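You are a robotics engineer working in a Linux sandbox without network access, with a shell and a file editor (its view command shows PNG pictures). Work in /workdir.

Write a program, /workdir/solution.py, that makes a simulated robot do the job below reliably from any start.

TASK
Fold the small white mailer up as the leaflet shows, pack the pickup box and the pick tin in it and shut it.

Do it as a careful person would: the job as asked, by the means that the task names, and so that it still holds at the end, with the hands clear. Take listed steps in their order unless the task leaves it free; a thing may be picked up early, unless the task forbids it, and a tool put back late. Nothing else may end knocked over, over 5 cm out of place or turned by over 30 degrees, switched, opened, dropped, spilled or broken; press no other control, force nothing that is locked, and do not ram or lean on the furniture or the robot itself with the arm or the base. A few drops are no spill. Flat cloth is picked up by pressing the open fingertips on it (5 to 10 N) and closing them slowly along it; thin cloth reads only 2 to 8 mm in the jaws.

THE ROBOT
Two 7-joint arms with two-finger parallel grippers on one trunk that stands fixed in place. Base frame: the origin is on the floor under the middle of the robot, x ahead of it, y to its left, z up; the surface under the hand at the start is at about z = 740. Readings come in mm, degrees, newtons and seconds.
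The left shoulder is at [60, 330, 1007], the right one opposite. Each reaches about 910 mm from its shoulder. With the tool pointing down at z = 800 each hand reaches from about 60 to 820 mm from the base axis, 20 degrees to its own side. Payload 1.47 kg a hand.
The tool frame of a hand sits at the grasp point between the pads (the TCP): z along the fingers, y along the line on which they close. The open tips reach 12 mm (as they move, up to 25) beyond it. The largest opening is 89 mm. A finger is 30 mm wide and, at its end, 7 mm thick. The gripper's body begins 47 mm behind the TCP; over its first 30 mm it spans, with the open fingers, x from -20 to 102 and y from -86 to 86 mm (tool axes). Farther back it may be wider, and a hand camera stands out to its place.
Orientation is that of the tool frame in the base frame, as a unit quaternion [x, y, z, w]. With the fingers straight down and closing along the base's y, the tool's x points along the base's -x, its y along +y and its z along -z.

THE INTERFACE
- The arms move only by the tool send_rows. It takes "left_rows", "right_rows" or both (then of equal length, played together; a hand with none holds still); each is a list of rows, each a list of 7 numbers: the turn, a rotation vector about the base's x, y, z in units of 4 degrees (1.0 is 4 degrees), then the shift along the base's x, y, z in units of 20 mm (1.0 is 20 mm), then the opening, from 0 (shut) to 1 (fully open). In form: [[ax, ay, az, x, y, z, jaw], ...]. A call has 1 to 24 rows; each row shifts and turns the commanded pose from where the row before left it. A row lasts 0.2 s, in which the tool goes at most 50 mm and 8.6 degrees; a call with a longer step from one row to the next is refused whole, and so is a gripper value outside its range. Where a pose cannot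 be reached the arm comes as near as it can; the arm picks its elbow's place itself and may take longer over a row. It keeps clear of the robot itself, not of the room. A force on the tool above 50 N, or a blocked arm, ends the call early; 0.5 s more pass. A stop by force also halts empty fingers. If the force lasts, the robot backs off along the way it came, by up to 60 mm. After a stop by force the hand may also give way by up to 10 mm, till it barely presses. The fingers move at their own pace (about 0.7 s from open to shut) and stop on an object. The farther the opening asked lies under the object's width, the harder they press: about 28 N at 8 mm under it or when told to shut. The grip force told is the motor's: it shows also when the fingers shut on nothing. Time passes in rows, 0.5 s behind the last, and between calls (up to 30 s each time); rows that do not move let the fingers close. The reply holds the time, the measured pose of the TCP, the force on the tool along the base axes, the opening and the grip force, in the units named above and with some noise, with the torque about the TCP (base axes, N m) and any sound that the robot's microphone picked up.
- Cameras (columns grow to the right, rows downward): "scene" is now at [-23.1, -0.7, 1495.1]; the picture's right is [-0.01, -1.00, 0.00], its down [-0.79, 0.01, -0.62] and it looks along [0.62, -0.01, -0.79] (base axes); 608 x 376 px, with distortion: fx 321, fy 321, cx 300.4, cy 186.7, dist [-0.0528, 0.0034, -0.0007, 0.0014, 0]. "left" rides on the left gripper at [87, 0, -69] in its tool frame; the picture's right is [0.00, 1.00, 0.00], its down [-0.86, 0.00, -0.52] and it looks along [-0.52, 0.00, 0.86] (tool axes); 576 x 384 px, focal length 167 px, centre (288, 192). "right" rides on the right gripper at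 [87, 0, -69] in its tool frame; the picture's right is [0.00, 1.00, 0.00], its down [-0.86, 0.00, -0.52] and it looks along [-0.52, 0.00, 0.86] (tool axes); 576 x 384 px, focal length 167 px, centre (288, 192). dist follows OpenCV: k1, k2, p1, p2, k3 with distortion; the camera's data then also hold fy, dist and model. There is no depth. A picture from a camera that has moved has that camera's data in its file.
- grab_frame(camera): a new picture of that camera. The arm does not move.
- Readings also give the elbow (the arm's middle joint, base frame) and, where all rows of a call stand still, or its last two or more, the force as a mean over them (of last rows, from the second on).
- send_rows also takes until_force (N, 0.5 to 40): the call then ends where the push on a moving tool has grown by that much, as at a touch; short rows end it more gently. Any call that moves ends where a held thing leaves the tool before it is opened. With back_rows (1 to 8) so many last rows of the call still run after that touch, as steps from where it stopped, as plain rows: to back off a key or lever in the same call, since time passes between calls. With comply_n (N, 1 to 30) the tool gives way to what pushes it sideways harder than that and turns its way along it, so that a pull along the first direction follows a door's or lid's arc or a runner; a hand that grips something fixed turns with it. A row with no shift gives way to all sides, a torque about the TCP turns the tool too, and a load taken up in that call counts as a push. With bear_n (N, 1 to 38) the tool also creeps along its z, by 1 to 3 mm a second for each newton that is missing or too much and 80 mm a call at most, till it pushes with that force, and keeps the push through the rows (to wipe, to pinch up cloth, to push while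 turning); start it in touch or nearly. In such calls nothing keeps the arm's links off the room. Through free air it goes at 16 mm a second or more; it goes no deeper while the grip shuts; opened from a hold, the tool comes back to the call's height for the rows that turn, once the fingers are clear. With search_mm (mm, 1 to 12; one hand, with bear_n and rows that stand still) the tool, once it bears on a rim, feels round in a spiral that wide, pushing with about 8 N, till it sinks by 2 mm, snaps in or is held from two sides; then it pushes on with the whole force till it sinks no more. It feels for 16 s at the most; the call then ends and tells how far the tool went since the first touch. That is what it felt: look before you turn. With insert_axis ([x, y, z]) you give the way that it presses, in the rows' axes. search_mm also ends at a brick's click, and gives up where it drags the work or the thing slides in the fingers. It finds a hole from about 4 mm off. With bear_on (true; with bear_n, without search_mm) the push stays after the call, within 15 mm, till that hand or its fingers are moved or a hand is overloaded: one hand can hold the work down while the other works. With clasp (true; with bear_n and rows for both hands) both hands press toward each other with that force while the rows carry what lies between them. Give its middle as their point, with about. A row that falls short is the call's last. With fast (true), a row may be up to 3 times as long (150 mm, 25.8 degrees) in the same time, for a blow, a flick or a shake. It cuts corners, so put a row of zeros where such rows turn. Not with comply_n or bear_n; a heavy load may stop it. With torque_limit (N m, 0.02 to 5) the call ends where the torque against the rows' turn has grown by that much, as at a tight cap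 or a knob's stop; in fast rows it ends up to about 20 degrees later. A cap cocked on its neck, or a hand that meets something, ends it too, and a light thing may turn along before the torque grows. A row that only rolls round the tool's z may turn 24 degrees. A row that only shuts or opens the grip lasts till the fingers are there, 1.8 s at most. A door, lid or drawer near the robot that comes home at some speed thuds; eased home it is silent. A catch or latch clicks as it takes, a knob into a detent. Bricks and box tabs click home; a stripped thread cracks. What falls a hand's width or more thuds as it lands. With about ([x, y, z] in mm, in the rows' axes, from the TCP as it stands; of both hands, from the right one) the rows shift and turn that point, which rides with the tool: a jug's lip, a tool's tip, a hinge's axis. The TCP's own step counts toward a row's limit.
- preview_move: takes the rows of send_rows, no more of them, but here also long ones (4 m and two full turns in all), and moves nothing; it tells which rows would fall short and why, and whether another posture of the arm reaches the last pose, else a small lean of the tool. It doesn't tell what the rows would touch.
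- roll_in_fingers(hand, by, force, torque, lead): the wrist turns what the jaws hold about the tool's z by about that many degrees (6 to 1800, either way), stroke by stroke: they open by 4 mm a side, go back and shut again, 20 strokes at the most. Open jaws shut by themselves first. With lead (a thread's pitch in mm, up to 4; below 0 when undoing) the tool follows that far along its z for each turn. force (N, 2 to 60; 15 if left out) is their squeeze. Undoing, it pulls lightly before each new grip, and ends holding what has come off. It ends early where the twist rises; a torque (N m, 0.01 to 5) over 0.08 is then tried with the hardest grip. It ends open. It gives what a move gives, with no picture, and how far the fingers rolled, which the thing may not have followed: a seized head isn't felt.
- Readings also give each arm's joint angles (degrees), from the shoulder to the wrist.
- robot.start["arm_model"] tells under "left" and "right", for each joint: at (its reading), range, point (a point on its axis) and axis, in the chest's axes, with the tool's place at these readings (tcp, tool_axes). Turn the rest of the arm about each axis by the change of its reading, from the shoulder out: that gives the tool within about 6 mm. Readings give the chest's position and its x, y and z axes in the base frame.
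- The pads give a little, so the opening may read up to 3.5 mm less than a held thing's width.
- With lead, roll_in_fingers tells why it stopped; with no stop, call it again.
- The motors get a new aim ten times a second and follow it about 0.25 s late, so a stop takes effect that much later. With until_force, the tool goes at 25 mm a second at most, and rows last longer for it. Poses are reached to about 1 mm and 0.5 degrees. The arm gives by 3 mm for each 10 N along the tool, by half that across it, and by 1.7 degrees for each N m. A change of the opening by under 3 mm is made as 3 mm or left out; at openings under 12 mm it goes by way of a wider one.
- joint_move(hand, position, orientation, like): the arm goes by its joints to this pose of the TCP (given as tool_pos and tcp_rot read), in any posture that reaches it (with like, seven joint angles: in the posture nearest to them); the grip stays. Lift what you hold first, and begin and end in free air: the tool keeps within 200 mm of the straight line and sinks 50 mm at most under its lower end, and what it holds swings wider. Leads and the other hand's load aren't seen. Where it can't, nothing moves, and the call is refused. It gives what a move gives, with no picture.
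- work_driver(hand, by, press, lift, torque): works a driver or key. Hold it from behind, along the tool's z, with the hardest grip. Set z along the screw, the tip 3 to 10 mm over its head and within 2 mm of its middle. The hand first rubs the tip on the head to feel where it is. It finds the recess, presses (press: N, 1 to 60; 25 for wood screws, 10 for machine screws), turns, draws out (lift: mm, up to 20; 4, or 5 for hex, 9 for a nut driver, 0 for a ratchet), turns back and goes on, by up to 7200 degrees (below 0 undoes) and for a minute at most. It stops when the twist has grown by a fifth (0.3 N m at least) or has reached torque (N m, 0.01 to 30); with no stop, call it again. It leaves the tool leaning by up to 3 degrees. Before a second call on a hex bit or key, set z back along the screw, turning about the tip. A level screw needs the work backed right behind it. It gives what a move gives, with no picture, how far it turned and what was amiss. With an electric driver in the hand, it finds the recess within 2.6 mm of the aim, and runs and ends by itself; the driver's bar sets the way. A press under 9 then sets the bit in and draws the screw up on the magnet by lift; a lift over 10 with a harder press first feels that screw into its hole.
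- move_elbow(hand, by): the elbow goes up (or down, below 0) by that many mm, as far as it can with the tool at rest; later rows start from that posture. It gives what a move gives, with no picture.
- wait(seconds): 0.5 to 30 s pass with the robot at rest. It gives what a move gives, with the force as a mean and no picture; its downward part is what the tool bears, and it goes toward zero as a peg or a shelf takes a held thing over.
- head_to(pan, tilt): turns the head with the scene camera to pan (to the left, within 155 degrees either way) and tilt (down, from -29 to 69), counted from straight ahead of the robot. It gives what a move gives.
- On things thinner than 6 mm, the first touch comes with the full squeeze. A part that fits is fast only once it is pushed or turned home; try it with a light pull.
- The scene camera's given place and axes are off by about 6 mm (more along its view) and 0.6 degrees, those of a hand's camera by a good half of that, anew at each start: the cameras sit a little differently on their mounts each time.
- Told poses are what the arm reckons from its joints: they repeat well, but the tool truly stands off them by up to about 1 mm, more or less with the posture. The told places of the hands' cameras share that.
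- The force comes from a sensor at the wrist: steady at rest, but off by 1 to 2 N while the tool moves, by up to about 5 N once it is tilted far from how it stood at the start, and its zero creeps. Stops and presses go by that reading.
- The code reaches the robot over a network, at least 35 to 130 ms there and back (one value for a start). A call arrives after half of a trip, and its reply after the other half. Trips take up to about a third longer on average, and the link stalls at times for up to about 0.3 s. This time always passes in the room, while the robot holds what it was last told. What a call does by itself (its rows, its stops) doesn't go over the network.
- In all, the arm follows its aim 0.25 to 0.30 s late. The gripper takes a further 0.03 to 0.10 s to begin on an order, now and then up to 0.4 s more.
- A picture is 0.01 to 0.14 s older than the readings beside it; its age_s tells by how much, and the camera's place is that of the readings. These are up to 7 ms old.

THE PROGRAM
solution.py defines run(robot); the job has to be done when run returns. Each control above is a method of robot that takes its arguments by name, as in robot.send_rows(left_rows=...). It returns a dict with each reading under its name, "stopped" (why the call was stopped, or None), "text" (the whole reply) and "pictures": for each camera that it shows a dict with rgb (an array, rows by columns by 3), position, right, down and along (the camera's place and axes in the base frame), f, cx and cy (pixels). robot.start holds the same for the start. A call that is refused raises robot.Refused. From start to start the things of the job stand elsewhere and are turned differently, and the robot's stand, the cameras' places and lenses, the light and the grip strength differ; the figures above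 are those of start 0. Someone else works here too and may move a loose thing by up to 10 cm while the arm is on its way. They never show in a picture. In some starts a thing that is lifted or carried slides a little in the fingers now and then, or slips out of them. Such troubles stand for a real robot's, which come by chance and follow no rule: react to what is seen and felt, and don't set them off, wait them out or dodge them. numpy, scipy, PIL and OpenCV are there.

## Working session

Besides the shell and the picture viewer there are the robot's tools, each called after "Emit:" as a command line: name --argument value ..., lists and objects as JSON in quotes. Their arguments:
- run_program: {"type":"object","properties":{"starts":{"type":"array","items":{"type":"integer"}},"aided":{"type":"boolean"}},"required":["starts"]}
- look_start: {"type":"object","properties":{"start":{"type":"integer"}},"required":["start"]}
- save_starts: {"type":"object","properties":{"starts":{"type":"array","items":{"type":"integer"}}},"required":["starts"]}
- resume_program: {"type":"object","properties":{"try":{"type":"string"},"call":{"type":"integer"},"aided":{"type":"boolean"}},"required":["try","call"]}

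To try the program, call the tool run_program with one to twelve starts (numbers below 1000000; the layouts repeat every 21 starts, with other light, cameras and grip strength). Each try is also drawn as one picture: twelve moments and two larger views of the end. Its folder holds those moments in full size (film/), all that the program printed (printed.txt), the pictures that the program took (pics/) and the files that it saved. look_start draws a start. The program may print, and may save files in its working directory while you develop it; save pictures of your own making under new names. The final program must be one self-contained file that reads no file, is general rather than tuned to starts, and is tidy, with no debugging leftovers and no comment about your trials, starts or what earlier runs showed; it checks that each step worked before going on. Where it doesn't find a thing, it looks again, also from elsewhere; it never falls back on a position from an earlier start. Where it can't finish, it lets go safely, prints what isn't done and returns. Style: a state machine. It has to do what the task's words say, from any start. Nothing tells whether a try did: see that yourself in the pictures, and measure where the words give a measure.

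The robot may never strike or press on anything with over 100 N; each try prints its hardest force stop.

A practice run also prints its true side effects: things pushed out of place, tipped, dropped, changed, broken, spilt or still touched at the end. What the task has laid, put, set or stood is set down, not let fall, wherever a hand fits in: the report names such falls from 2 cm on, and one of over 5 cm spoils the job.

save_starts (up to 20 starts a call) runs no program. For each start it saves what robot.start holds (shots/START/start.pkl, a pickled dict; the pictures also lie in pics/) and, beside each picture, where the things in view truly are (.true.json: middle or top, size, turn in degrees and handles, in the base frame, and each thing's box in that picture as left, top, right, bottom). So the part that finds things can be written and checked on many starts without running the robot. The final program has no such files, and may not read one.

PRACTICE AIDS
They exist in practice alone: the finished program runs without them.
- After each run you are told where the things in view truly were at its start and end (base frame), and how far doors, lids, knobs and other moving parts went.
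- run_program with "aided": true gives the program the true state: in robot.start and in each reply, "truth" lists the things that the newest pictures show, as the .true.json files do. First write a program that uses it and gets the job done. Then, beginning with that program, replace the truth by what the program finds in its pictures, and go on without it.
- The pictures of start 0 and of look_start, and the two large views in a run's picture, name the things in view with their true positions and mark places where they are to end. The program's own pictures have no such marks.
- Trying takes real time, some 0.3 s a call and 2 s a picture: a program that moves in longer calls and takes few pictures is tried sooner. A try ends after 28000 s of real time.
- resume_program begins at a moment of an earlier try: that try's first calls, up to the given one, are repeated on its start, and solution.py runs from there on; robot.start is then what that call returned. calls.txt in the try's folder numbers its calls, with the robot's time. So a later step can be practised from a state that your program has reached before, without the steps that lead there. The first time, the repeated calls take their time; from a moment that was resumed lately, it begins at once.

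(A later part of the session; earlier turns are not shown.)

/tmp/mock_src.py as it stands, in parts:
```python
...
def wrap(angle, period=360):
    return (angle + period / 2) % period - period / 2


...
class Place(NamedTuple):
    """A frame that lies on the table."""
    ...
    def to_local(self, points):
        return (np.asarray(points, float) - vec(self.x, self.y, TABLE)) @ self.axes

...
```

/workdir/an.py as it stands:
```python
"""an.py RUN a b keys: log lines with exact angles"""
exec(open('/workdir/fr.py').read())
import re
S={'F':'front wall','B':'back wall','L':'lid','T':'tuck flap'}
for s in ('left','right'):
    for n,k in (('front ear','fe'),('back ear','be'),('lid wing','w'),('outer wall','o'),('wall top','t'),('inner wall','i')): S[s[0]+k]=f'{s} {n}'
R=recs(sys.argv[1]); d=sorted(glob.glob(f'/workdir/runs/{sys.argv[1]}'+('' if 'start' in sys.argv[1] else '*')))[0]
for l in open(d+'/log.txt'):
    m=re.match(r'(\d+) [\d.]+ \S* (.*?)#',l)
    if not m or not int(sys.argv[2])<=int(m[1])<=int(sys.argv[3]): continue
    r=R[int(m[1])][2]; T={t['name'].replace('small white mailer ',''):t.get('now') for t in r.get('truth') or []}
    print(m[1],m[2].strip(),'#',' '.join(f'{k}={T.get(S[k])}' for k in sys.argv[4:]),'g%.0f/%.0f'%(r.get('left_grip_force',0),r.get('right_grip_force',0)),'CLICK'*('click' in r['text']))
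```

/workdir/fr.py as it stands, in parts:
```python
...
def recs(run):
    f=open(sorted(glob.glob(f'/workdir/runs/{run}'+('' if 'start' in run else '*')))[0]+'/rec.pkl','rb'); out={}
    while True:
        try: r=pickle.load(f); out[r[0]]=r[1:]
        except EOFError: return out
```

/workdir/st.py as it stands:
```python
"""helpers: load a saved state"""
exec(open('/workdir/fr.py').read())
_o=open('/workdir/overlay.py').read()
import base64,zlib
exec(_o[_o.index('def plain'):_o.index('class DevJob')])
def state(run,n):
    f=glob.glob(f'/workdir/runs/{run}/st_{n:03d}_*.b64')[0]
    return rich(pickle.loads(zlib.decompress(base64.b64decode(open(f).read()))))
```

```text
truly, at the end (base frame, mm): small white mailer left wall top middle [538.0, 93.0, 800.0], turned to 93.3 degrees (shut 90.0, open 0.0); small white mailer right wall top middle [536.0, -77.0, 800.0], turned to 93.1 degrees (shut 90.0, open 0.0); small white mailer left outer wall middle [538.0, 97.0, 771.0], turned to 89.5 degrees (shut 90.0, open 0.0); small white mailer right outer wall middle [536.0, -81.0, 771.0], turned to 89.5 degrees (shut 90.0, open 0.0); small white mailer left lid wing middle [538.0, 85.0, 777.0], turned to 89.5 degrees (shut 90.0, open 0.0); small white mailer left inner wall middle [538.0, 89.0, 771.0], turned to 86.0 degrees (shut 90.0, open 0.0); small white mailer right inner wall middle [536.0, -73.0, 771.0], turned to 86.2 degrees (shut 90.0, open 0.0); small white mailer lid middle [537.0, 8.0, 798.0], turned to 91.3 degrees (shut 90.0, open 0.0); small white mailer front wall middle [482.0, 8.0, 771.0], turned to 89.2 degrees (shut 90.0, open 0.0); small white mailer back wall middle [590.0, 8.0, 771.0], turned to 91.2 degrees (shut 90.0, open 0.0); preamp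 valve middle [548.0, 175.0, 608.0], turned -81.0 degrees; lamp jewel middle [548.0, -280.0, 585.0], turned -90.0 degrees; fuse cap middle [548.0, -200.0, 587.0], turned -90.0 degrees
truly, parts that move: small white mailer left front ear turns from 90 (shut) to 0 (open) degrees: -0 at the start, -49.5 to 160.9 on the way, 89.5 at the end; small white mailer right front ear turns from 90 (shut) to 0 (open) degrees: -0 at the start, -49.5 to 153.5 on the way, 89.5 at the end; small white mailer front wall turns from 90 (shut) to 0 (open) degrees: 0 at the start, 0 to 153.4 on the way, 89.2 at the end; small white mailer left inner wall turns from 90 (shut) to 0 (open) degrees: 0 at the start, 0 to 109.6 on the way, 86 at the end; small white mailer left wall top turns from 90 (shut) to 0 (open) degrees: 0 at the start, 0 to 99.1 on the way, 93.3 at the end; small white mailer left outer wall turns from 90 (shut) to 0 (open) degrees: -0 at the start, -0 to 90.4 on the way, 89.5 at the end; small white mailer right outer wall turns from 90 (shut) to 0 (open) degrees: -0 at the start, -0.9 to 90.4 on the way, 89.5 at the end; small white mailer right wall top turns from 90 (shut) to 0 (open) degrees: 0 at the start, 0 to 98.8 on the way, 93.1 at the end
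The mailer is folded, packed and shut.
end t 607.6 calls 296 rbe=90 ro=90 T=88 L=91 B=91 F=89 lbe=90 rfe=90 lfe=90 lo=90 li=86 lt=94 rw=90 ri=86 rt=93 lw=90

start 2: the program ran to its end; ended at 619 s after 315 calls; force stops 1, the hardest at 50 N; side effects: none; picture: runs/066_start2/film.png
truly, at the start (base frame, mm): small white mailer middle [598.0, 25.0, 741.0], turned -113.0 degrees; pickup box middle [598.0, 282.0, 749.0], turned -78.0 degrees; small white mailer inside top [602.0, 23.0, 743.0], turned -113.0 degrees; pick tin middle [583.0, -277.0, 748.0], turned 15.0 degrees; small white mailer right inner wall middle [527.0, -144.0, 741.0], turned to 0.0 degrees (shut 90.0, open 0.0); small white mailer right wall top middle [540.0, -114.0, 741.0], turned to 0.0 degrees (shut 90.0, open 0.0); small white mailer right back ear middle [632.0, -107.0, 741.0], turned to 0.0 degrees (shut 90.0, open 0.0); small white mailer right outer wall middle [553.0, -84.0, 741.0], turned to -0.0 degrees (shut 90.0, open 0.0); small white mailer right lid wing middle [713.0, -131.0, 741.0], turned to 0.0 degrees (shut 90.0, open 0.0); small white mailer right front ear middle [480.0, -44.0, 741.0], turned to -0.0 degrees (shut 90.0, open 0.0); small white mailer back wall middle [675.0, -8.0, 741.0], turned to -0.0 degrees (shut 90.0, open 0.0); small white mailer lid middle [751.0, -40.0, 741.0], turned to -0.0 degrees (shut 90.0, open 0.0); small white mailer front wall middle [522.0, 57.0, 741.0], turned to 0.0 degrees (shut 90.0, open 0.0); small white mailer left front ear middle [565.0, 157.0, 741.0], turned to -0.0 degrees (shut 90.0, open 0.0); small white mailer tuck flap middle [823.0, -70.0, 741.0], turned to -0.0 degrees (shut 90.0,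 open 0.0); small white mailer left back ear middle [716.0, 93.0, 741.0], turned to 0.0 degrees (shut 90.0, open 0.0)
truly, at the end (base frame, mm): small white mailer right wall top middle [480.0, -75.0, 800.0], turned to 91.3 degrees (shut 90.0, open 0.0); small white mailer left wall top middle [481.0, 96.0, 800.0], turned to 91.7 degrees (shut 90.0, open 0.0); small white mailer right outer wall middle [480.0, -78.0, 771.0], turned to 89.5 degrees (shut 90.0, open 0.0); small white mailer left outer wall middle [481.0, 99.0, 771.0], turned to 89.5 degrees (shut 90.0, open 0.0); small white mailer left lid wing middle [482.0, 87.0, 777.0], turned to 90.4 degrees (shut 90.0, open 0.0); small white mailer right inner wall middle [480.0, -71.0, 771.0], turned to 88.0 degrees (shut 90.0, open 0.0); small white mailer left inner wall middle [481.0, 92.0, 771.0], turned to 87.6 degrees (shut 90.0, open 0.0); small white mailer lid middle [481.0, 11.0, 798.0], turned to 91.3 degrees (shut 90.0, open 0.0); small white mailer front wall middle [426.0, 11.0, 771.0], turned to 89.2 degrees (shut 90.0, open 0.0); small white mailer back wall middle [534.0, 10.0, 771.0], turned to 91.2 degrees (shut 90.0, open 0.0); lamp jewel middle [448.0, -180.0, 585.0], turned -90.0 degrees; mailer leaflet middle [810.0, 424.0, 873.0], turned -92.0 degrees
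truly, parts that move: small white mailer right inner wall turns from 90 (shut) to 0 (open) degrees: 0 at the start, 0 to 109.9 on the way, 88 at the end; small white mailer right wall top turns from 90 (shut) to 0 (open) degrees: 0 at the start, 0 to 99 on the way, 91.3 at the end; small white mailer right back ear turns from 90 (shut) to 0 (open) degrees: 0 at the start, -25.7 to 151.3 on the way, 89.5 at the end; small white mailer right outer wall turns from 90 (shut) to 0 (open) degrees: -0 at the start, -0.3 to 90.4 on the way, 89.5 at the end; small white mailer right lid wing turns from 90 (shut) to 0 (open) degrees: 0 at the start, -1.4 to 172 on the way, 89 at the end; small white mailer right front ear turns from 90 (shut) to 0 (open) degrees: -0 at the start, -60.7 to 157.2 on the way, 89.5 at the end; small white mailer back wall turns from 90 (shut) to 0 (open) degrees: -0 at the start, -0.1 to 146.6 on the way, 91.2 at the end; small white mailer lid turns from 90 (shut) to 0 (open) degrees: -0 at the start, -35.3 to 91.3 on the way, 91.3 at the end
The mailer is folded, packed and shut.
end t 619.4 calls 315 T=88 L=91 B=91 F=90 rbe=90 lbe=90 rfe=90 lfe=90 ro=90 li=88 lt=92 lo=90 rw=88 ri=88 rt=92 lw=90

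start 5: the program ran to its end; ended at 536 s after 293 calls; force stops 0; side effects: none; picture: runs/066_start5/film.png
truly, at the start (base frame, mm): small white mailer middle [603.0, -8.0, 741.0], turned -69.0 degrees; pickup box middle [653.0, 334.0, 749.0], turned -101.0 degrees; small white mailer inside top [606.0, -6.0, 743.0], turned -69.0 degrees; pick tin middle [602.0, -258.0, 748.0], turned -9.0 degrees; small white mailer left inner wall middle [537.0, 163.0, 741.0], turned to 0.0 degrees (shut 90.0, open 0.0); small white mailer left wall top middle [549.0, 133.0, 741.0], turned to 0.0 degrees (shut 90.0, open 0.0); small white mailer left front ear middle [487.0, 64.0, 741.0], turned to -0.0 degrees (shut 90.0, open 0.0); small white mailer left outer wall middle [561.0, 102.0, 741.0], turned to -0.0 degrees (shut 90.0, open 0.0); small white mailer right front ear middle [564.0, -139.0, 741.0], turned to -0.0 degrees (shut 90.0, open 0.0); small white mailer left back ear middle [641.0, 123.0, 741.0], turned to 0.0 degrees (shut 90.0, open 0.0); small white mailer front wall middle [525.0, -37.0, 741.0], turned to 0.0 degrees (shut 90.0, open 0.0); small white mailer right outer wall middle [645.0, -118.0, 741.0], turned to -0.0 degrees (shut 90.0, open 0.0); small white mailer right wall top middle [656.0, -149.0, 741.0], turned to 0.0 degrees (shut 90.0, open 0.0); small white mailer right inner wall middle [668.0, -179.0, 741.0], turned to 0.0 degrees (shut 90.0, open 0.0); small white mailer left lid wing middle [723.0, 143.0, 741.0], turned to 0.0 degrees (shut 90.0, open 0.0); small white mailer back wall middle [681.0, 22.0, 741.0], turned to -0.0 degrees (shut 90.0, open 0.0)
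truly, at the end (base frame, mm): small white mailer middle [504.0, 14.0, 741.0], turned -96.0 degrees; pickup box middle [510.0, 33.0, 752.0], turned 175.0 degrees; small white mailer inside top [508.0, 13.0, 743.0], turned -96.0 degrees; pick tin middle [505.0, -4.0, 762.0], turned 27.0 degrees; small white mailer right lid wing middle [568.0, -91.0, 850.0], turned to -1.4 degrees (shut 90.0, open 0.0); small white mailer left lid wing middle [586.0, 105.0, 850.0], turned to 0.0 degrees (shut 90.0, open 0.0); small white mailer right wall top middle [495.0, -71.0, 800.0], turned to 91.1 degrees (shut 90.0, open 0.0); small white mailer left wall top middle [512.0, 99.0, 800.0], turned to 93.3 degrees (shut 90.0, open 0.0); small white mailer right outer wall middle [495.0, -74.0, 771.0], turned to 89.5 degrees (shut 90.0, open 0.0); small white mailer left outer wall middle [512.0, 102.0, 771.0], turned to 89.5 degrees (shut 90.0, open 0.0); small white mailer right inner wall middle [496.0, -67.0, 771.0], turned to 88.2 degrees (shut 90.0, open 0.0); small white mailer right back ear middle [526.0, -74.0, 770.0], turned to 89.5 degrees (shut 90.0, open 0.0); small white mailer left inner wall middle [512.0, 95.0, 771.0], turned to 86.0 degrees (shut 90.0, open 0.0); small white mailer tuck flap middle [604.0, 4.0, 923.0], turned to 0.7 degrees (shut 90.0, open 0.0); small white mailer left back ear middle [542.0, 96.0, 770.0], turned to 89.5 degrees (shut 90.0, open 0.0); small white mailer lid middle [577.0, 7.0, 850.0], turned to -20.0 degrees (shut 90.0, open 0.0)
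truly, parts that move: small white mailer left inner wall turns from 90 (shut) to 0 (open) degrees: 0 at the start, 0 to 110.2 on the way, 86 at the end; small white mailer left wall top turns from 90 (shut) to 0 (open) degrees: 0 at the start, 0 to 98.8 on the way, 93.3 at the end; small white mailer left front ear turns from 90 (shut) to 0 (open) degrees: -0 at the start, -54.1 to 159 on the way, 89.5 at the end; small white mailer left outer wall turns from 90 (shut) to 0 (open) degrees: -0 at the start, -0 to 90.5 on the way, 89.5 at the end; small white mailer right front ear turns from 90 (shut) to 0 (open) degrees: -0 at the start, -54.1 to 152.8 on the way, 89.5 at the end; small white mailer left back ear turns from 90 (shut) to 0 (open) degrees: 0 at the start, -38.3 to 155.4 on the way, 89.5 at the end; small white mailer front wall turns from 90 (shut) to 0 (open) degrees: 0 at the start, -0.1 to 154.9 on the way, 89.7 at the end; small white mailer right outer wall turns from 90 (shut) to 0 (open) degrees: -0 at the start, -0.9 to 90.4 on the way, 89.5 at the end
call 257 PACK_TIN: the pick tin came down on something
call 269 PACK_TIN: the pick tin is no longer there
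call 287 PACK_TIN: the pick tin is not to be seen
stop before PACK_TIN call 293 t 535.6 rbe=90 ro=90 L=-20 B=89 F=90 lbe=90 rfe=90 lfe=90 rt=91 li=86 lt=93 lo=90 rw=-2 ri=88
end t 535.6 calls 293 rbe=90 ro=90 T=0 L=-20 B=89 F=90 lbe=90 rfe=90 lfe=90 rt=91 li=86 lt=93 lo=90 rw=-2 ri=88

start 6: the program ran to its end; ended at 608 s after 310 calls; force stops 0; side effects: none; picture: runs/066_start6/film.png
truly, at the start (base frame, mm): small white mailer middle [613.0, -157.0, 741.0], turned -42.0 degrees; pickup box middle [624.0, 210.0, 749.0], turned -84.0 degrees; small white mailer inside top [615.0, -154.0, 743.0], turned -42.0 degrees; pick tin middle [610.0, -398.0, 748.0], turned 17.0 degrees; small white mailer left front ear middle [477.0, -145.0, 741.0], turned to -0.0 degrees (shut 90.0, open 0.0); small white mailer front wall middle [557.0, -219.0, 741.0], turned to 0.0 degrees (shut 90.0, open 0.0); small white mailer left outer wall middle [525.0, -78.0, 741.0], turned to -0.0 degrees (shut 90.0, open 0.0); small white mailer left wall top middle [501.0, -56.0, 741.0], turned to 0.0 degrees (shut 90.0, open 0.0); small white mailer left inner wall middle [477.0, -34.0, 741.0], turned to 0.0 degrees (shut 90.0, open 0.0); amplifier chassis middle [570.0, 405.0, 624.0], turned -90.0 degrees; small white mailer right front ear middle [638.0, -291.0, 741.0], turned to -0.0 degrees (shut 90.0, open 0.0)
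truly, at the end (base frame, mm): small white mailer right wall top middle [494.0, -75.0, 800.0], turned to 93.5 degrees (shut 90.0, open 0.0); small white mailer left wall top middle [495.0, 95.0, 800.0], turned to 91.5 degrees (shut 90.0, open 0.0); small white mailer right outer wall middle [494.0, -79.0, 771.0], turned to 89.5 degrees (shut 90.0, open 0.0); small white mailer left outer wall middle [495.0, 98.0, 771.0], turned to 89.5 degrees (shut 90.0, open 0.0); small white mailer left lid wing middle [496.0, 87.0, 777.0], turned to 90.3 degrees (shut 90.0, open 0.0); small white mailer left inner wall middle [495.0, 91.0, 771.0], turned to 87.8 degrees (shut 90.0, open 0.0); small white mailer right inner wall middle [494.0, -72.0, 771.0], turned to 85.8 degrees (shut 90.0, open 0.0); small white mailer lid middle [495.0, 10.0, 798.0], turned to 91.3 degrees (shut 90.0, open 0.0); small white mailer front wall middle [440.0, 10.0, 771.0], turned to 89.2 degrees (shut 90.0, open 0.0); lamp jewel middle [498.0, -280.0, 585.0], turned -90.0 degrees; fuse cap middle [498.0, -200.0, 587.0], turned -90.0 degrees
truly, parts that move: small white mailer left front ear turns from 90 (shut) to 0 (open) degrees: -0 at the start, -52.4 to 155.9 on the way, 89.5 at the end; small white mailer front wall turns from 90 (shut) to 0 (open) degrees: 0 at the start, 0 to 154.3 on the way, 89.2 at the end; small white mailer left outer wall turns from 90 (shut) to 0 (open) degrees: -0 at the start, -0 to 90.5 on the way, 89.5 at the end; small white mailer left wall top turns from 90 (shut) to 0 (open) degrees: 0 at the start, 0 to 98.8 on the way, 91.5 at the end; small white mailer left inner wall turns from 90 (shut) to 0 (open) degrees: 0 at the start, 0 to 109.7 on the way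, 87.8 at the end; small white mailer right front ear turns from 90 (shut) to 0 (open) degrees: -0 at the start, -52.4 to 154 on the way, 89.5 at the end; small white mailer left back ear turns from 90 (shut) to 0 (open) degrees: 0 at the start, -39.2 to 155 on the way, 89.5 at the end; small white mailer left lid wing turns from 90 (shut) to 0 (open) degrees: 0 at the start, -0.5 to 172 on the way, 90.3 at the end
The mailer is folded, packed and shut.
end t 607.5 calls 310 ro=90 T=88 L=91 B=91 F=89 lbe=90 rbe=90 rfe=90 lfe=90 li=88 lt=92 lo=90 rw=90 ri=86 rt=94 lw=90

start 7: the program ran to its end; ended at 547 s after 285 calls; force stops 0; side effects: none; picture: runs/066_start7/film.png
truly, at the start (base frame, mm): small white mailer middle [574.0, -57.0, 741.0], turned -95.0 degrees; pickup box middle [635.0, 258.0, 749.0], turned -74.0 degrees; small white mailer inside top [578.0, -57.0, 743.0], turned -95.0 degrees; pick tin middle [640.0, -342.0, 748.0], turned 30.0 degrees; small white mailer right inner wall middle [558.0, -239.0, 741.0], turned to 0.0 degrees (shut 90.0, open 0.0); small white mailer right wall top middle [561.0, -207.0, 741.0], turned to 0.0 degrees (shut 90.0, open 0.0); small white mailer right outer wall middle [564.0, -174.0, 741.0], turned to -0.0 degrees (shut 90.0, open 0.0); small white mailer right back ear middle [646.0, -172.0, 741.0], turned to 0.0 degrees (shut 90.0, open 0.0); small white mailer left front ear middle [503.0, 59.0, 741.0], turned to -0.0 degrees (shut 90.0, open 0.0); small white mailer right front ear middle [483.0, -157.0, 741.0], turned to -0.0 degrees (shut 90.0, open 0.0); small white mailer right lid wing middle [731.0, -170.0, 741.0], turned to 0.0 degrees (shut 90.0, open 0.0); small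 white mailer left inner wall middle [591.0, 126.0, 741.0], turned to 0.0 degrees (shut 90.0, open 0.0); small white mailer left wall top middle [588.0, 94.0, 741.0], turned to 0.0 degrees (shut 90.0, open 0.0); small white mailer left outer wall middle [585.0, 61.0, 741.0], turned to -0.0 degrees (shut 90.0, open 0.0); small white mailer front wall middle [492.0, -49.0, 741.0], turned to 0.0 degrees (shut 90.0, open 0.0); small white mailer back wall middle [658.0, -64.0, 741.0], turned to -0.0 degrees (shut 90.0, open 0.0)
truly, at the end (base frame, mm): small white mailer middle [476.0, -21.0, 741.0], turned -99.0 degrees; pickup box middle [627.0, 276.0, 749.0], turned -74.0 degrees; small white mailer inside top [480.0, -22.0, 743.0], turned -99.0 degrees; pick tin middle [640.0, -342.0, 748.0], turned 30.0 degrees; small white mailer right lid wing middle [532.0, -130.0, 850.0], turned to -0.3 degrees (shut 90.0, open 0.0); small white mailer right wall top middle [462.0, -106.0, 801.0], turned to 86.8 degrees (shut 90.0, open 0.0); small white mailer left lid wing middle [563.0, 64.0, 850.0], turned to 0.1 degrees (shut 90.0, open 0.0); small white mailer left wall top middle [490.0, 63.0, 801.0], turned to 90.1 degrees (shut 90.0, open 0.0); small white mailer tuck flap middle [573.0, -37.0, 924.0], turned to 1.0 degrees (shut 90.0, open 0.0); small white mailer right outer wall middle [462.0, -109.0, 771.0], turned to 89.5 degrees (shut 90.0, open 0.0); small white mailer right inner wall middle [463.0, -102.0, 772.0], turned to 92.5 degrees (shut 90.0, open 0.0); small white mailer left outer wall middle [490.0, 66.0, 771.0], turned to 89.5 degrees (shut 90.0, open 0.0); small white mailer left inner wall middle [489.0, 59.0, 772.0], turned to 89.3 degrees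 (shut 90.0, open 0.0); small white mailer lid middle [547.0, -33.0, 850.0], turned to -19.4 degrees (shut 90.0, open 0.0); small white mailer left back ear middle [520.0, 58.0, 770.0], turned to 89.5 degrees (shut 90.0, open 0.0); small white mailer front wall middle [423.0, -13.0, 771.0], turned to 90.1 degrees (shut 90.0, open 0.0)
truly, parts that move: small white mailer right inner wall turns from 90 (shut) to 0 (open) degrees: 0 at the start, 0 to 108.6 on the way, 92.5 at the end; small white mailer right wall top turns from 90 (shut) to 0 (open) degrees: 0 at the start, 0 to 98.4 on the way, 86.8 at the end; small white mailer right outer wall turns from 90 (shut) to 0 (open) degrees: -0 at the start, -1 to 90.4 on the way, 89.5 at the end; small white mailer right back ear turns from 90 (shut) to 0 (open) degrees: 0 at the start, -44.3 to 154.5 on the way, 89.5 at the end; small white mailer left front ear turns from 90 (shut) to 0 (open) degrees: -0 at the start, -50.1 to 156.2 on the way, 89.5 at the end; small white mailer right front ear turns from 90 (shut) to 0 (open) degrees: -0 at the start, -50.1 to 153.5 on the way, 89.5 at the end; small white mailer right lid wing turns from 90 (shut) to 0 (open) degrees: 0 at the start, -0.4 to 0 on the way, -0.3 at the end; small white mailer left inner wall turns from 90 (shut) to 0 (open) degrees: 0 at the start, 0 to 110 on the way, 89.3 at the end
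call 223 RIGHT_WALL: the fingers did not come to bear on the mailer
call 251 RIGHT_WALL: the tabs did not click home
call 279 RIGHT_WALL: the tabs did not click home
stop before RIGHT_WALL call 285 t 547.4 rbe=90 ro=90 T=1 L=-20 B=89 F=90 lbe=90 rfe=90 lfe=90 li=89 lt=91 lo=90 ri=92 rt=87
end t 547.4 calls 285 rbe=90 ro=90 T=1 L=-20 B=89 F=90 lbe=90 rfe=90 lfe=90 li=89 lt=91 lo=90 ri=92 rt=87

start 8: the program ran to its end; ended at 576 s after 299 calls; force stops 0; side effects: none; picture: runs/066_start8/film.png
truly, at the start (base frame, mm): small white mailer middle [488.0, -56.0, 741.0], turned -110.0 degrees; pickup box middle [550.0, 235.0, 749.0], turned -75.0 degrees; small white mailer inside top [492.0, -58.0, 743.0], turned -110.0 degrees; pick tin middle [503.0, -335.0, 748.0], turned 15.0 degrees; small white mailer left front ear middle [448.0, 74.0, 741.0], turned to -0.0 degrees (shut 90.0, open 0.0); small white mailer left wall top middle [540.0, 85.0, 741.0], turned to 0.0 degrees (shut 90.0, open 0.0); small white mailer left inner wall middle [551.0, 116.0, 741.0], turned to 0.0 degrees (shut 90.0, open 0.0); small white mailer left outer wall middle [528.0, 54.0, 741.0], turned to -0.0 degrees (shut 90.0, open 0.0); small white mailer right inner wall middle [425.0, -228.0, 741.0], turned to 0.0 degrees (shut 90.0, open 0.0); small white mailer right wall top middle [436.0, -198.0, 741.0], turned to 0.0 degrees (shut 90.0, open 0.0); small white mailer front wall middle [410.0, -28.0, 741.0], turned to 0.0 degrees (shut 90.0, open 0.0); small white mailer right outer wall middle [447.0, -167.0, 741.0], turned to -0.0 degrees (shut 90.0, open 0.0); small white mailer right front ear middle [374.0, -130.0, 741.0], turned to -0.0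 degrees (shut 90.0, open 0.0); small white mailer left back ear middle [602.0, 17.0, 741.0], turned to 0.0 degrees (shut 90.0, open 0.0); small white mailer right back ear middle [528.0, -187.0, 741.0], turned to 0.0 degrees (shut 90.0, open 0.0); small white mailer back wall middle [567.0, -85.0, 741.0], turned to -0.0 degrees (shut 90.0, open 0.0)
truly, at the end (base frame, mm): small white mailer left wall top middle [465.0, 94.0, 800.0], turned to 93.3 degrees (shut 90.0, open 0.0); small white mailer right wall top middle [463.0, -76.0, 801.0], turned to 87.7 degrees (shut 90.0, open 0.0); small white mailer left outer wall middle [465.0, 98.0, 771.0], turned to 89.5 degrees (shut 90.0, open 0.0); small white mailer right outer wall middle [463.0, -79.0, 771.0], turned to 89.5 degrees (shut 90.0, open 0.0); small white mailer left lid wing middle [466.0, 86.0, 777.0], turned to 89.9 degrees (shut 90.0, open 0.0); small white mailer right inner wall middle [463.0, -72.0, 772.0], turned to 91.6 degrees (shut 90.0, open 0.0); small white mailer left inner wall middle [465.0, 91.0, 771.0], turned to 86.0 degrees (shut 90.0, open 0.0); small white mailer lid middle [464.0, 9.0, 798.0], turned to 91.3 degrees (shut 90.0, open 0.0); small white mailer front wall middle [410.0, 10.0, 771.0], turned to 89.2 degrees (shut 90.0, open 0.0); small white mailer back wall middle [518.0, 9.0, 771.0], turned to 91.2 degrees (shut 90.0, open 0.0); mailer leaflet middle [766.0, 340.0, 873.0], turned -88.0 degrees
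truly, parts that move: small white mailer left front ear turns from 90 (shut) to 0 (open) degrees: -0 at the start, -64.5 to 156.2 on the way, 89.5 at the end; small white mailer left wall top turns from 90 (shut) to 0 (open) degrees: 0 at the start, -0.1 to 98.9 on the way, 93.3 at the end; small white mailer left inner wall turns from 90 (shut) to 0 (open) degrees: 0 at the start, -0.1 to 109.9 on the way, 86 at the end; small white mailer left outer wall turns from 90 (shut) to 0 (open) degrees: -0 at the start, -0 to 90.5 on the way, 89.5 at the end; small white mailer right inner wall turns from 90 (shut) to 0 (open) degrees: 0 at the start, 0 to 109.2 on the way, 91.6 at the end; small white mailer right wall top turns from 90 (shut) to 0 (open) degrees: 0 at the start, 0 to 98.9 on the way, 87.7 at the end; small white mailer front wall turns from 90 (shut) to 0 (open) degrees: 0 at the start, 0 to 157.7 on the way, 89.2 at the end; small white mailer right outer wall turns from 90 (shut) to 0 (open) degrees: -0 at the start, -0.4 to 90.4 on the way, 89.5 at the end
call 24 TURN_BLANK: the thing slipped out of the fingers
The mailer is folded, packed and shut.
end t 575.6 calls 299 T=88 L=91 B=91 F=89 lbe=90 rbe=90 rfe=90 lfe=90 ro=90 lo=90 rt=87 li=86 lt=94 rw=89 ri=92 lw=90

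start 9: the program ran to its end; ended at 433 s after 250 calls; force stops 0; side effects: none; picture: runs/066_start9/film.png
truly, at the start (base frame, mm): small white mailer middle [599.0, -135.0, 741.0], turned -90.0 degrees; pickup box middle [603.0, 231.0, 749.0], turned -111.0 degrees; small white mailer inside top [603.0, -135.0, 743.0], turned -90.0 degrees; pick tin middle [622.0, -406.0, 748.0], turned 3.0 degrees; small white mailer right front ear middle [517.0, -244.0, 741.0], turned to -0.0 degrees (shut 90.0, open 0.0); small white mailer right wall top middle [599.0, -286.0, 741.0], turned to 0.0 degrees (shut 90.0, open 0.0); small white mailer right outer wall middle [599.0, -253.0, 741.0], turned to -0.0 degrees (shut 90.0, open 0.0); small white mailer right inner wall middle [599.0, -318.0, 741.0], turned to 0.0 degrees (shut 90.0, open 0.0); small white mailer front wall middle [516.0, -135.0, 741.0], turned to 0.0 degrees (shut 90.0, open 0.0); small white mailer left front ear middle [517.0, -26.0, 741.0], turned to -0.0 degrees (shut 90.0, open 0.0); small white mailer left inner wall middle [599.0, 48.0, 741.0], turned to 0.0 degrees (shut 90.0, open 0.0); small white mailer left wall top middle [599.0, 16.0, 741.0], turned to 0.0 degrees (shut 90.0, open 0.0); small white mailer left outer wall middle [599.0, -17.0, 741.0], turned to -0.0 degrees (shut 90.0, open 0.0); small white mailer right back ear middle [681.0, -243.0, 741.0], turned to 0.0 degrees (shut 90.0, open 0.0); small white mailer left back ear middle [681.0, -26.0, 741.0], turned to 0.0 degrees (shut 90.0, open 0.0); small white mailer back wall middle [683.0, -135.0, 741.0], turned to -0.0 degrees (shut 90.0, open 0.0)
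truly, at the end (base frame, mm): small white mailer middle [496.0, -7.0, 741.0], turned -94.0 degrees; pickup box middle [631.0, 276.0, 749.0], turned -112.0 degrees; small white mailer inside top [500.0, -7.0, 743.0], turned -94.0 degrees; pick tin middle [622.0, -406.0, 748.0], turned 3.0 degrees; small white mailer left inner wall middle [503.0, 99.0, 806.0], turned to 63.0 degrees (shut 90.0, open 0.0); small white mailer left wall top middle [504.0, 123.0, 787.0], turned to 38.0 degrees (shut 90.0, open 0.0); small white mailer right lid wing middle [590.0, -111.0, 841.0], turned to -1.2 degrees (shut 90.0, open 0.0); small white mailer right inner wall middle [484.0, -190.0, 742.0], turned to 0.0 degrees (shut 90.0, open 0.0); small white mailer left lid wing middle [602.0, 85.0, 842.0], turned to 0.0 degrees (shut 90.0, open 0.0); small white mailer right wall top middle [486.0, -157.0, 742.0], turned to 0.1 degrees (shut 90.0, open 0.0); small white mailer left front ear middle [465.0, 85.0, 774.0], turned to 78.9 degrees (shut 90.0, open 0.0); small white mailer right front ear middle [453.0, -96.0, 774.0], turned to 73.6 degrees (shut 90.0, open 0.0); small white mailer left outer wall middle [503.0, 102.0, 763.0], turned to 45.6 degrees (shut 90.0, open 0.0); small white mailer right back ear middle [529.0, -99.0, 775.0], turned to 77.5 degrees (shut 90.0, open 0.0); small white mailer right outer wall middle [489.0, -125.0, 742.0], turned to 0.1 degrees (shut 90.0, open 0.0); small white mailer left back ear middle [540.0, 81.0, 775.0], turned to 77.3 degrees (shut 90.0, open 0.0)
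truly, parts that move: small white mailer right front ear turns from 90 (shut) to 0 (open) degrees: -0 at the start, -46.3 to 153.8 on the way, 73.6 at the end; small white mailer right wall top turns from 90 (shut) to 0 (open) degrees: 0 at the start, 0 to 0.1 on the way, 0.1 at the end; small white mailer right outer wall turns from 90 (shut) to 0 (open) degrees: -0 at the start, -1.6 to 8.8 on the way, 0.1 at the end; small white mailer right inner wall turns from 90 (shut) to 0 (open) degrees: 0 at the start, 0 to 0 on the way, 0 at the end; small white mailer front wall turns from 90 (shut) to 0 (open) degrees: 0 at the start, 0 to 152.6 on the way, 78.8 at the end; small white mailer left front ear turns from 90 (shut) to 0 (open) degrees: -0 at the start, -46.3 to 155 on the way, 78.9 at the end; small white mailer left inner wall turns from 90 (shut) to 0 (open) degrees: 0 at the start, 0 to 110.7 on the way, 63 at the end; small white mailer left wall top turns from 90 (shut) to 0 (open) degrees: 0 at the start, 0 to 74.1 on the way, 38 at the end
call 190 LEFT_WALL: the tabs did not click home
call 217 LEFT_WALL: the end walls do not stand upright
call 244 LEFT_WALL: the end walls do not stand upright
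stop before LEFT_WALL call 250 t 433.4 L=-20 B=75 F=79 lbe=77 rbe=78 rfe=74 lfe=79 li=63 lt=38 lo=46
end t 433.4 calls 250 ro=0 T=1 L=-20 B=75 F=79 lbe=77 rbe=78 rfe=74 lfe=79 li=63 lt=38 lo=46 rw=-1
```

```bash
cd /workdir && cp -r src src_066; for s in 10 11 3; do n=$(grep "===== SHUT_LID" runs/066_start$s/log.txt | awk '{print $5}'); python3 an.py 066_start$s $n $((n+12)) F B L T lw rw lt rt| cut -c1-200; echo; done
```

```text
276 |L 31.4,151.3,114.6 F0.2,-0.1,-0.1 w69.6 # F=None B=90.9 L=-4.6 T=1.0 lw=90.4 rw=172.0 lt=90.1 rt=88.9 g0/28 
277 |L 4.5,0.2,177.5 F2.2,-0.5,3.3 w40.4 # F=89.9 B=90.8 L=-3.1 T=69.6 lw=90.4 rw=172.0 lt=90.1 rt=88.9 g2/28 
278 |L 3.5,-0.2,157.0 F1.7,-0.9,3.3 w40.4 # F=89.9 B=90.7 L=-3.2 T=98.4 lw=90.4 rw=172.0 lt=90.1 rt=88.9 g2/28 
279 |L 27.7,0.5,206.0 F0.1,-0.3,-0.5 w39.6 # F=89.9 B=90.7 L=-4.2 T=48.9 lw=90.4 rw=172.0 lt=90.1 rt=88.9 g0/28 
280 |L 43.2,0.7,157.1 F1.8,0.3,3.7 w34.0 # F=89.9 B=90.9 L=-3.5 T=103.4 lw=90.4 rw=172.0 lt=90.1 rt=88.9 g1/28 
281 |R 31.8,-150.5,113.3 F-0.2,-0.2,-0.3 w70.0 # F=None B=90.8 L=-2.0 T=103.6 lw=90.4 rw=92.2 lt=90.1 rt=88.9 g2/0 
282 |R 71.0,3.2,33.4 F0.4,0.0,-0.1 w0.0 # F=None B=90.8 L=-1.9 T=103.6 lw=90.4 rw=92.2 lt=90.1 rt=88.9 g1/22 
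283 |L -30.5,0.9,77.5 F-0.3,-0.4,1.2 w35.6 # F=89.9 B=91.3 L=67.5 T=110.7 lw=90.3 rw=92.2 lt=90.1 rt=88.9 g3/21 
284 |L -36.5,-0.1,70.7 F1.4,3.0,17.8 w38.0 # F=89.6 B=91.3 L=81.0 T=97.6 lw=90.3 rw=92.2 lt=90.1 rt=88.9 g5/22 
285 |L -38.6,0.9,82.7 F0.1,0.1,-0.7 w35.6 # F=89.6 B=91.3 L=80.8 T=97.7 lw=90.3 rw=92.2 lt=90.1 rt=88.9 g0/22 
286 |L -0.0,150.0,170.5 F0.1,-0.2,-0.5 w35.6 |R 71.2,3.9,34.7 F0.1,-0.1,0.2 w0.0 # F=None B=91.3 L=80.8 T=None lw=90.3 rw=92.2 lt=90.1 rt=88.9 g0/21 
287 |R 79.3,-165.6,135.1 F-0.3,0.1,0.0 w0.0 # F=None B=None L=None T=None lw=90.3 rw=92.2 lt=90.1 rt=88.9 g0/22 
288 |L -1.0,269.9,249.6 F-0.3,-0.1,-0.5 w35.6 # F=89.6 B=91.3 L=80.8 T=97.7 lw=90.3 rw=92.2 lt=90.1 rt=88.9 g0/22 

304 |L 30.9,151.4,114.5 F-0.6,1.2,-0.1 w70.1 # F=None B=90.8 L=-4.3 T=-1.0 lw=91.9 rw=172.0 lt=91.4 rt=87.8 g0/28 
305 |L 3.7,0.6,176.8 F2.1,0.4,4.4 w40.3 # F=89.9 B=90.7 L=-3.0 T=70.1 lw=91.9 rw=172.0 lt=91.4 rt=87.8 g2/28 
306 |L 3.2,-0.3,156.6 F1.5,-0.1,4.0 w40.3 # F=89.9 B=90.6 L=-3.3 T=99.5 lw=91.9 rw=172.0 lt=91.4 rt=87.8 g2/28 
307 |L 26.7,0.6,206.5 F0.2,0.4,-0.1 w40.0 # F=89.9 B=90.6 L=-3.8 T=49.3 lw=91.9 rw=172.0 lt=91.4 rt=87.8 g0/28 
308 |L 42.6,0.8,157.2 F1.8,1.1,4.5 w34.4 # F=89.9 B=90.8 L=-3.4 T=102.5 lw=91.9 rw=172.0 lt=91.4 rt=87.7 g1/28 
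309 |R 31.4,-150.4,114.2 F0.6,0.8,0.2 w70.1 # F=None B=90.8 L=-2.3 T=103.6 lw=91.9 rw=90.8 lt=91.4 rt=87.7 g1/0 
310 |R 70.1,3.3,33.1 F0.9,1.0,-0.1 w0.0 # F=None B=90.8 L=-2.3 T=103.6 lw=91.9 rw=90.8 lt=91.4 rt=87.7 g1/22 
311 |L -30.7,1.2,77.4 F-0.7,0.5,2.4 w35.6 # F=89.9 B=91.3 L=67.2 T=111.8 lw=91.9 rw=90.8 lt=91.4 rt=87.7 g2/21 
312 |L -36.8,-0.7,70.7 F3.1,3.8,18.8 w37.5 # F=89.7 B=91.3 L=81.0 T=97.6 lw=91.9 rw=90.8 lt=91.4 rt=87.7 g6/22 
313 |L -38.7,0.4,82.8 F0.2,0.6,0.4 w34.4 # F=89.7 B=91.3 L=80.8 T=97.7 lw=91.9 rw=90.8 lt=91.4 rt=87.7 g0/22 
314 |L 1.2,148.3,169.7 F-0.1,0.5,0.4 w34.4 |R 71.3,3.3,34.7 F0.6,0.9,0.3 w0.0 # F=None B=91.3 L=80.8 T=None lw=91.9 rw=90.8 lt=91.4 rt=87.7 g0/22 
315 |R 79.8,-165.9,134.9 F0.6,1.0,0.1 w0.0 # F=None B=None L=80.8 T=None lw=91.9 rw=90.8 lt=91.4 rt=87.7 g0/22 
316 |L 0.7,268.8,249.8 F-0.2,0.4,0.0 w34.4 # F=89.7 B=91.3 L=80.8 T=97.7 lw=91.9 rw=90.8 lt=91.4 rt=87.7 g0/21 

261 |L 31.8,150.6,114.5 F0.9,0.2,-0.8 w70.0 # F=None B=90.8 L=-4.5 T=0.3 lw=90.0 rw=172.0 lt=93.3 rt=90.8 g0/28 
262 |L 5.1,-0.1,177.4 F2.1,-0.9,3.7 w40.8 # F=89.9 B=90.8 L=-2.9 T=69.7 lw=90.0 rw=172.0 lt=93.3 rt=90.7 g2/28 
263 |L 3.2,-0.8,155.9 F1.2,-0.5,3.8 w40.8 # F=89.9 B=90.7 L=-3.0 T=100.4 lw=90.0 rw=172.0 lt=93.3 rt=90.7 g2/28 
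264 |L 27.4,-0.1,206.2 F-0.1,-0.3,0.1 w40.0 # F=89.9 B=90.7 L=-4.1 T=50.1 lw=90.0 rw=172.0 lt=93.3 rt=90.7 g0/28 
265 |L 43.5,0.3,156.7 F1.7,0.3,4.5 w34.4 # F=89.9 B=90.9 L=-3.3 T=103.7 lw=90.0 rw=172.0 lt=93.3 rt=90.7 g0/28 
266 |R 31.4,-151.6,114.3 F-0.6,-0.4,-0.3 w69.6 # F=None B=90.9 L=-2.2 T=104.1 lw=90.0 rw=90.4 lt=93.3 rt=90.7 g1/0 
267 |R 72.2,2.9,33.8 F0.8,-0.1,-0.5 w0.0 # F=None B=90.9 L=-2.2 T=104.6 lw=90.0 rw=90.4 lt=93.2 rt=90.7 g1/23 
268 |L -31.0,0.2,77.8 F-1.6,0.2,2.6 w35.5 # F=90.0 B=91.3 L=67.9 T=107.7 lw=89.9 rw=90.4 lt=93.2 rt=90.7 g2/22 
269 |L -40.4,0.3,62.8 F0.9,1.6,5.8 w34.8 # F=89.2 B=91.2 L=91.4 T=88.2 lw=89.9 rw=90.4 lt=93.2 rt=90.7 g0/23 
270 |L -1.4,151.1,169.7 F-0.1,-0.1,-0.2 w34.8 # F=None B=91.2 L=91.3 T=None lw=89.9 rw=90.4 lt=93.2 rt=90.7 g0/23 
271 |R 80.0,-166.6,134.0 F-0.4,-0.4,-0.4 w0.0 # F=None B=None L=None T=None lw=89.9 rw=90.4 lt=93.2 rt=90.7 g0/23 
272 |L -1.0,269.3,249.4 F0.0,-0.4,0.1 w34.8 # F=89.2 B=91.2 L=91.3 T=88.2 lw=89.9 rw=90.4 lt=93.2 rt=90.7 g0/22 
273 joint_move |l 0.5,270.3,250.0 F-0.1,-0.3,-0.2 w34.8 # F=89.2 B=91.2 L=91.3 T=88.2 lw=89.9 rw=90.4 lt=93.2 rt=90.7 g0/23 
```

```bash
cd /workdir && cat > held.py <<'E'
"""held.py RUN: where held items sit in the hand, and where they end in the mailer"""
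exec(open('/workdir/fr.py').read())
import re
for d in sorted(glob.glob(f'/workdir/runs/{sys.argv[1]}*')):
    name=d.split('/')[-1]; R=recs(name); out=[]; M=None; last=None; fin={}
    for n in sorted(R):
        r=R[n][2]; T={t['name']:t for t in r.get('truth') or []}
        if 'small white mailer' in T: t=T['small white mailer']; M=Place(t['centre'][0],t['centre'][1],t['yaw']+90)
        for it,w in (('pickup box',42),('pick tin',50)):
            if it not in T: continue
            c=np.array(T[it]['centre'])
            if M and np.abs(M.to_local(c)[:2]).max()<80: fin[it]=(n,*M.to_local(c).round(1).tolist(),round(wrap(T[it]['yaw']-M.yaw,180)) if w==42 else '',T[it].get('tilt',0))
            for h in ('left','right'):
                if h+'_width' in r and abs(r[h+'_width']-w)<4 and r[h+'_grip_force']>10 and np.linalg.norm(c-r[h+'_tool_pos'])<60:
                    Rm=Rotation.from_quat(r[h+'_tcp_rot']).as_matrix(); o=(c-r[h+'_tool_pos'])@Rm
                    yaw=wrap(T[it]['yaw']-math.degrees(math.atan2(Rm[1,0],Rm[0,0])),180) if w==42 else 0
                    v=np.r_[o,yaw,T[it].get('tilt',0)]
                    if last is None or last[0]!=it or n>last[1]+4 or np.abs(v-last[2]).max()>1.5:
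                        out.append(f"{n}{it[-3:]}({','.join('%.0f'%x for x in v)})"); last=[it,n,v]
                    last[1]=n
    print(name,' '.join(out),'\n     end',fin)
E
python3 held.py 066
```

```text
066_start1 22box(1,1,19,0,0) 229box(1,1,18,-0,0) 233box(1,-1,18,-0,0) 249tin(-1,0,18,0,0) 
     end {'pickup box': (291, -3.0, 51.0, 12.0, 0, 0), 'pick tin': (291, -3.0, -16.0, 11.0, '', 0)}
066_start10 22tin(-2,-1,16,0,0) 231box(2,-0,19,0,0) 251tin(-1,-0,18,0,0) 
     end {'pickup box': (294, -5.9, 50.9, 12.0, 1, 0), 'pick tin': (294, -1.7, -16.0, 11.0, '', 0)}
066_start11 22tin(-1,0,19,0,0) 259box(2,0,21,0,0) 279tin(0,-0,19,0,0) 
     end {'pickup box': (322, -5.9, 49.9, 12.0, 1, 0), 'pick tin': (321, -2.7, -16.0, 11.0, '', 0)}
066_start15 22box(1,0,18,0,0) 238box(-4,1,19,-0,0) 258tin(-0,-0,18,0,0) 
     end {'pickup box': (300, 2.0, 42.0, 12.0, 0, 0), 'pick tin': (300, -4.0, -17.0, 11.0, '', 0)}
066_start2 22box(0,0,19,-0,0) 40tin(-1,0,20,0,0) 248box(-1,-1,19,0,0) 268tin(-1,0,17,0,0) 
     end {'pickup box': (310, -0.9, 51.0, 12.0, 1, 0), 'pick tin': (310, -1.7, -17.0, 11.0, '', 0)}
066_start3 216box(2,-0,19,-0,0) 236tin(-2,1,19,0,0) 
     end {'pickup box': (278, -2.9, 50.0, 12.0, 1, 0), 'pick tin': (278, -1.7, -16.0, 11.0, '', 0)}
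066_start4 22box(2,-1,19,0,0) 232box(1,-1,17,-0,0) 252tin(-2,0,20,0,0) 254tin(-3,0,16,0,1) 
     end {'pickup box': (294, -1.0, 50.0, 12.0, -1, 0), 'pick tin': (294, -1.0, -17.0, 11.0, '', 0)}
066_start5 22tin(-2,0,20,0,0) 231box(-2,1,19,-0,0) 252tin(1,-0,21,0,0) 
     end {'pickup box': (293, 4.0, 19.5, 12.0, 1, 0), 'pick tin': (293, 2.9, -17.8, 22.0, '', 30)}
066_start6 22box(-1,0,18,0,0) 243box(-1,0,17,0,0) 263tin(1,0,19,0,0) 
     end {'pickup box': (305, 0.1, 50.0, 12.0, 0, 0), 'pick tin': (305, -3.7, -17.1, 11.0, '', 0)}
066_start7 130box(-1,0,18,-0,0) 
     end {}
066_start8 22box(-0,-0,19,0,0) 233box(-0,-0,18,-0,0) 253tin(-1,-0,18,0,0) 
     end {'pickup box': (299, -1.9, 50.0, 12.0, 1, 0), 'pick tin': (299, 0.3, -16.0, 11.0, '', 0)}
066_start9 22box(1,0,20,-0,0) 
     end {}
```

```bash
cd /workdir && python3 lg.py 066_start5 231 258 -v | cut -c1-200; python3 lg.py 066_start15 238 246 -v | cut -c1-200;  python3 lg.py 066_start11 259 268 -v | cut -c1-200
```

```text
##### 066_start5
231 pack:1455>pick:1122  |L -0,0,6 F-0,0,-1 w42.0 # box@652,334,751,-100,0
232 pack_box:1475>pack:1456  |L -0,-1,99 F-0,-0,-1 w42.0 # box@651,335,845,-100,0
233 pack_box:1475>pack:1458  |L 2,15,99 F-0,-0,-1 w42.0 # box@506,3,845,175,0
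234 locate:946 left #
   fit ['left'] 49 504,-15,-4 share 0.93
   locate: err 1.8,-1.5,-0.1 before -0.1,0.5,-0.3
235 pack_box:1475>pack:1461  |L 2,14,78 F0,-0,-1 w42.0 # box@508,0,823,175,0
236 pack:1462>set_down:1144  |L 2,15,7 F-0,0,0 w42.0 # M@503,-13,-4,0 box@508,1,753,175,0 >> stopped in row 15 (left hand): touchne, as far along as the tool got
237 pack:1462>set_down:1147  |L 2,14,45 F-0,0,-1 w50.4 # box@508,1,752,175,0
238 pack_box:1476  |L 2,7,12 F-0,0,-0 # M@504,14,-6,0 box@510,33,752,175,0
239 pack_box:1478>packed:1467  |L -0,0,130 F-0,0,-0 w88.8 #
240 locate:946 left #
   fit ['left'] 49 503,-17,-5 share 0.25
241 locate:949 scene #
   fit ['left', 'scene'] 49 505,12,-6 share 0.89
   fit ['left', 'scene'] 49 505,12,-6 share 0.93
   locate: err 1.5,-2.2,0.3 before 2.6,-28.5,1.9
242 pack_box:1478>packed:1472  |L 0,150,151 F-0,1,-0 #
===== PACK_TIN after call 242 rbe=90 ro=90 L=-20 B=89 F=90 lbe=90 rfe=90 lfe=90 rt=91 li=86 lt=93 lo=90 rw=-2 ri=88
243 pick:1104>park:990  |L 0.0,270,250 F-0,-0,-0 #
244 pick:1104>park:992 joint_move |l 0,270,250 F-0,-0,-1 #
245 pick:1105>park:990  |R -0,-270,250 F-0,-0,-0 #
246 pick:1105>park:992 joint_move |r 0,-270,250 F-0,-0,0 #
247 pack:1455>pick:1109  |R -0,0,102 F-0,0,-0 w76.0 #
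248 pack:1455>pick:1110 right #
249 pack:1455>pick:1109  |R 0,0,30 F-0,0,0 w76.0 #
250 pack:1455>pick:1110 right #
251 pack:1455>pick:1120  |R -0,-0,-1 F-0,0,0 w76.0 #
252 pack:1455>pick:1122  |R 0,-0,5 F-0,0,-0 w50.0 # tin@642,-288,748,-9,0
253 pack_tin:1482>pack:1456  |R 0,0,100 F-0,0,-1 w50.0 # tin@642,-288,843,-9,0
254 pack_tin:1482>pack:1458  |R 2,-16,100 F0,-1,-0 w50.0 # tin@506,-4,843,31,0
255 locate:946 right #
   fit ['right'] 49 505,14,-6 share 0.91
   locate: err 0.7,0.1,0.1 before 1.5,-2.2,0.3
256 pack_tin:1482>pack:1461  |R 2,-16,79 F0,-0,-0 w50.0 # tin@505,-2,822,31,0
257 pack:1462>set_down:1144  |R 2,-17,27 F0,-0,1 w50.0 # tin@505,-3,770,31,0 >> stopped in row 12 (right hand): touchne, as far along as the tool got
!!!!! SETBACK the pick tin came down on something
258 let_go:1008  |L -76,261,250 F-0,-0,-1 w70.0 # tin@505,-2,770,31,0
259 481.5 let_go:1008  |R 0.6,-15.6,116.9 F0.2,-0.3,-0.1 w62.0 # tin@505,-4,762,27,30
##### 066_start15
238 pack:1455>pick:1122  |L 0,0,5 F-0,-0,-0 w42.1 # box@486,307,750,-120,0
239 pack_box:1475>pack:1456  |L 1,-0,100 F-0,0,-1 w42.1 # box@486,307,844,-120,0
240 pack_box:1475>pack:1458  |L 2,15,100 F0,1,-1 w42.1 # box@475,13,844,-180,0
241 locate:946 left #
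   fit ['left'] 49 470,-3,0 share 0.96
   locate: err -0.9,0.2,0.1 before -1.1,0.7,-0.0
242 pack_box:1475>pack:1461  |L 2,15,78 F0,1,-1 w42.1 # box@475,13,822,-180,0
243 pack:1462>set_down:1144  |L 3,15,8 F0,0,-0 w42.1 # box@476,13,752,-180,0 >> stopped in row 15 (left hand): touchne, as far along as the tool got
244 pack:1462>set_down:1147  |L 2,16,46 F-0,1,-0 w50.0 #
245 pack_box:1476  |L 1,7,12 F0,1,-0 # M@471,6,-1,0 box@477,46,752,-180,0
246 pack_box:1478>packed:1467  |L -1,-0,130 F0,1,-0 w88.9 #
247 473.8 locate:1719>locate:946 left #
##### 066_start11
259 pack:1455>pick:1122  |L 0,-1,6 F-1,0,0 w41.9 # box@518,378,749,-90,0
260 pack_box:1475>pack:1456  |L 0,-0,100 F-0,0,-1 w41.9 # box@518,378,843,-90,0
261 pack_box:1475>pack:1458  |L 2,14,99 F0,1,-1 w41.9 # box@462,12,843,-180,0
262 locate:946 left #
   fit ['left'] 49 463,-2,0 share 0.93
   locate: err -0.3,0.8,0.4 before -0.3,0.5,0.3
263 pack_box:1475>pack:1461  |L 2,14,77 F0,0,-1 w41.9 # box@463,13,821,-180,0
264 pack:1462>set_down:1144  |L 2,14,9 F0,0,0 w41.9 # box@462,13,753,-179,0 >> stopped in row 15 (left hand): touchne, as far along as the tool got
265 pack:1462>set_down:1147  |L 2,15,47 F0,0,-0 w49.9 # box@462,13,752,-180,0
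266 pack_box:1476  |L 2,7,12 F0,0,0 # box@462,45,752,-179,0
267 pack_box:1478>packed:1467  |L 0,0,131 F0,1,0 w88.7 #
268 locate:946 left #
   fit ['left'] 49 463,-2,0 share 0.92
   locate: err -0.1,0.7,0.2 before -0.3,0.8,0.4
269 480.2 pack_box:1478>packed:1472  |L 0.6,150.5,149.3 F0.3,0.6,0.5 w0.0 #
```

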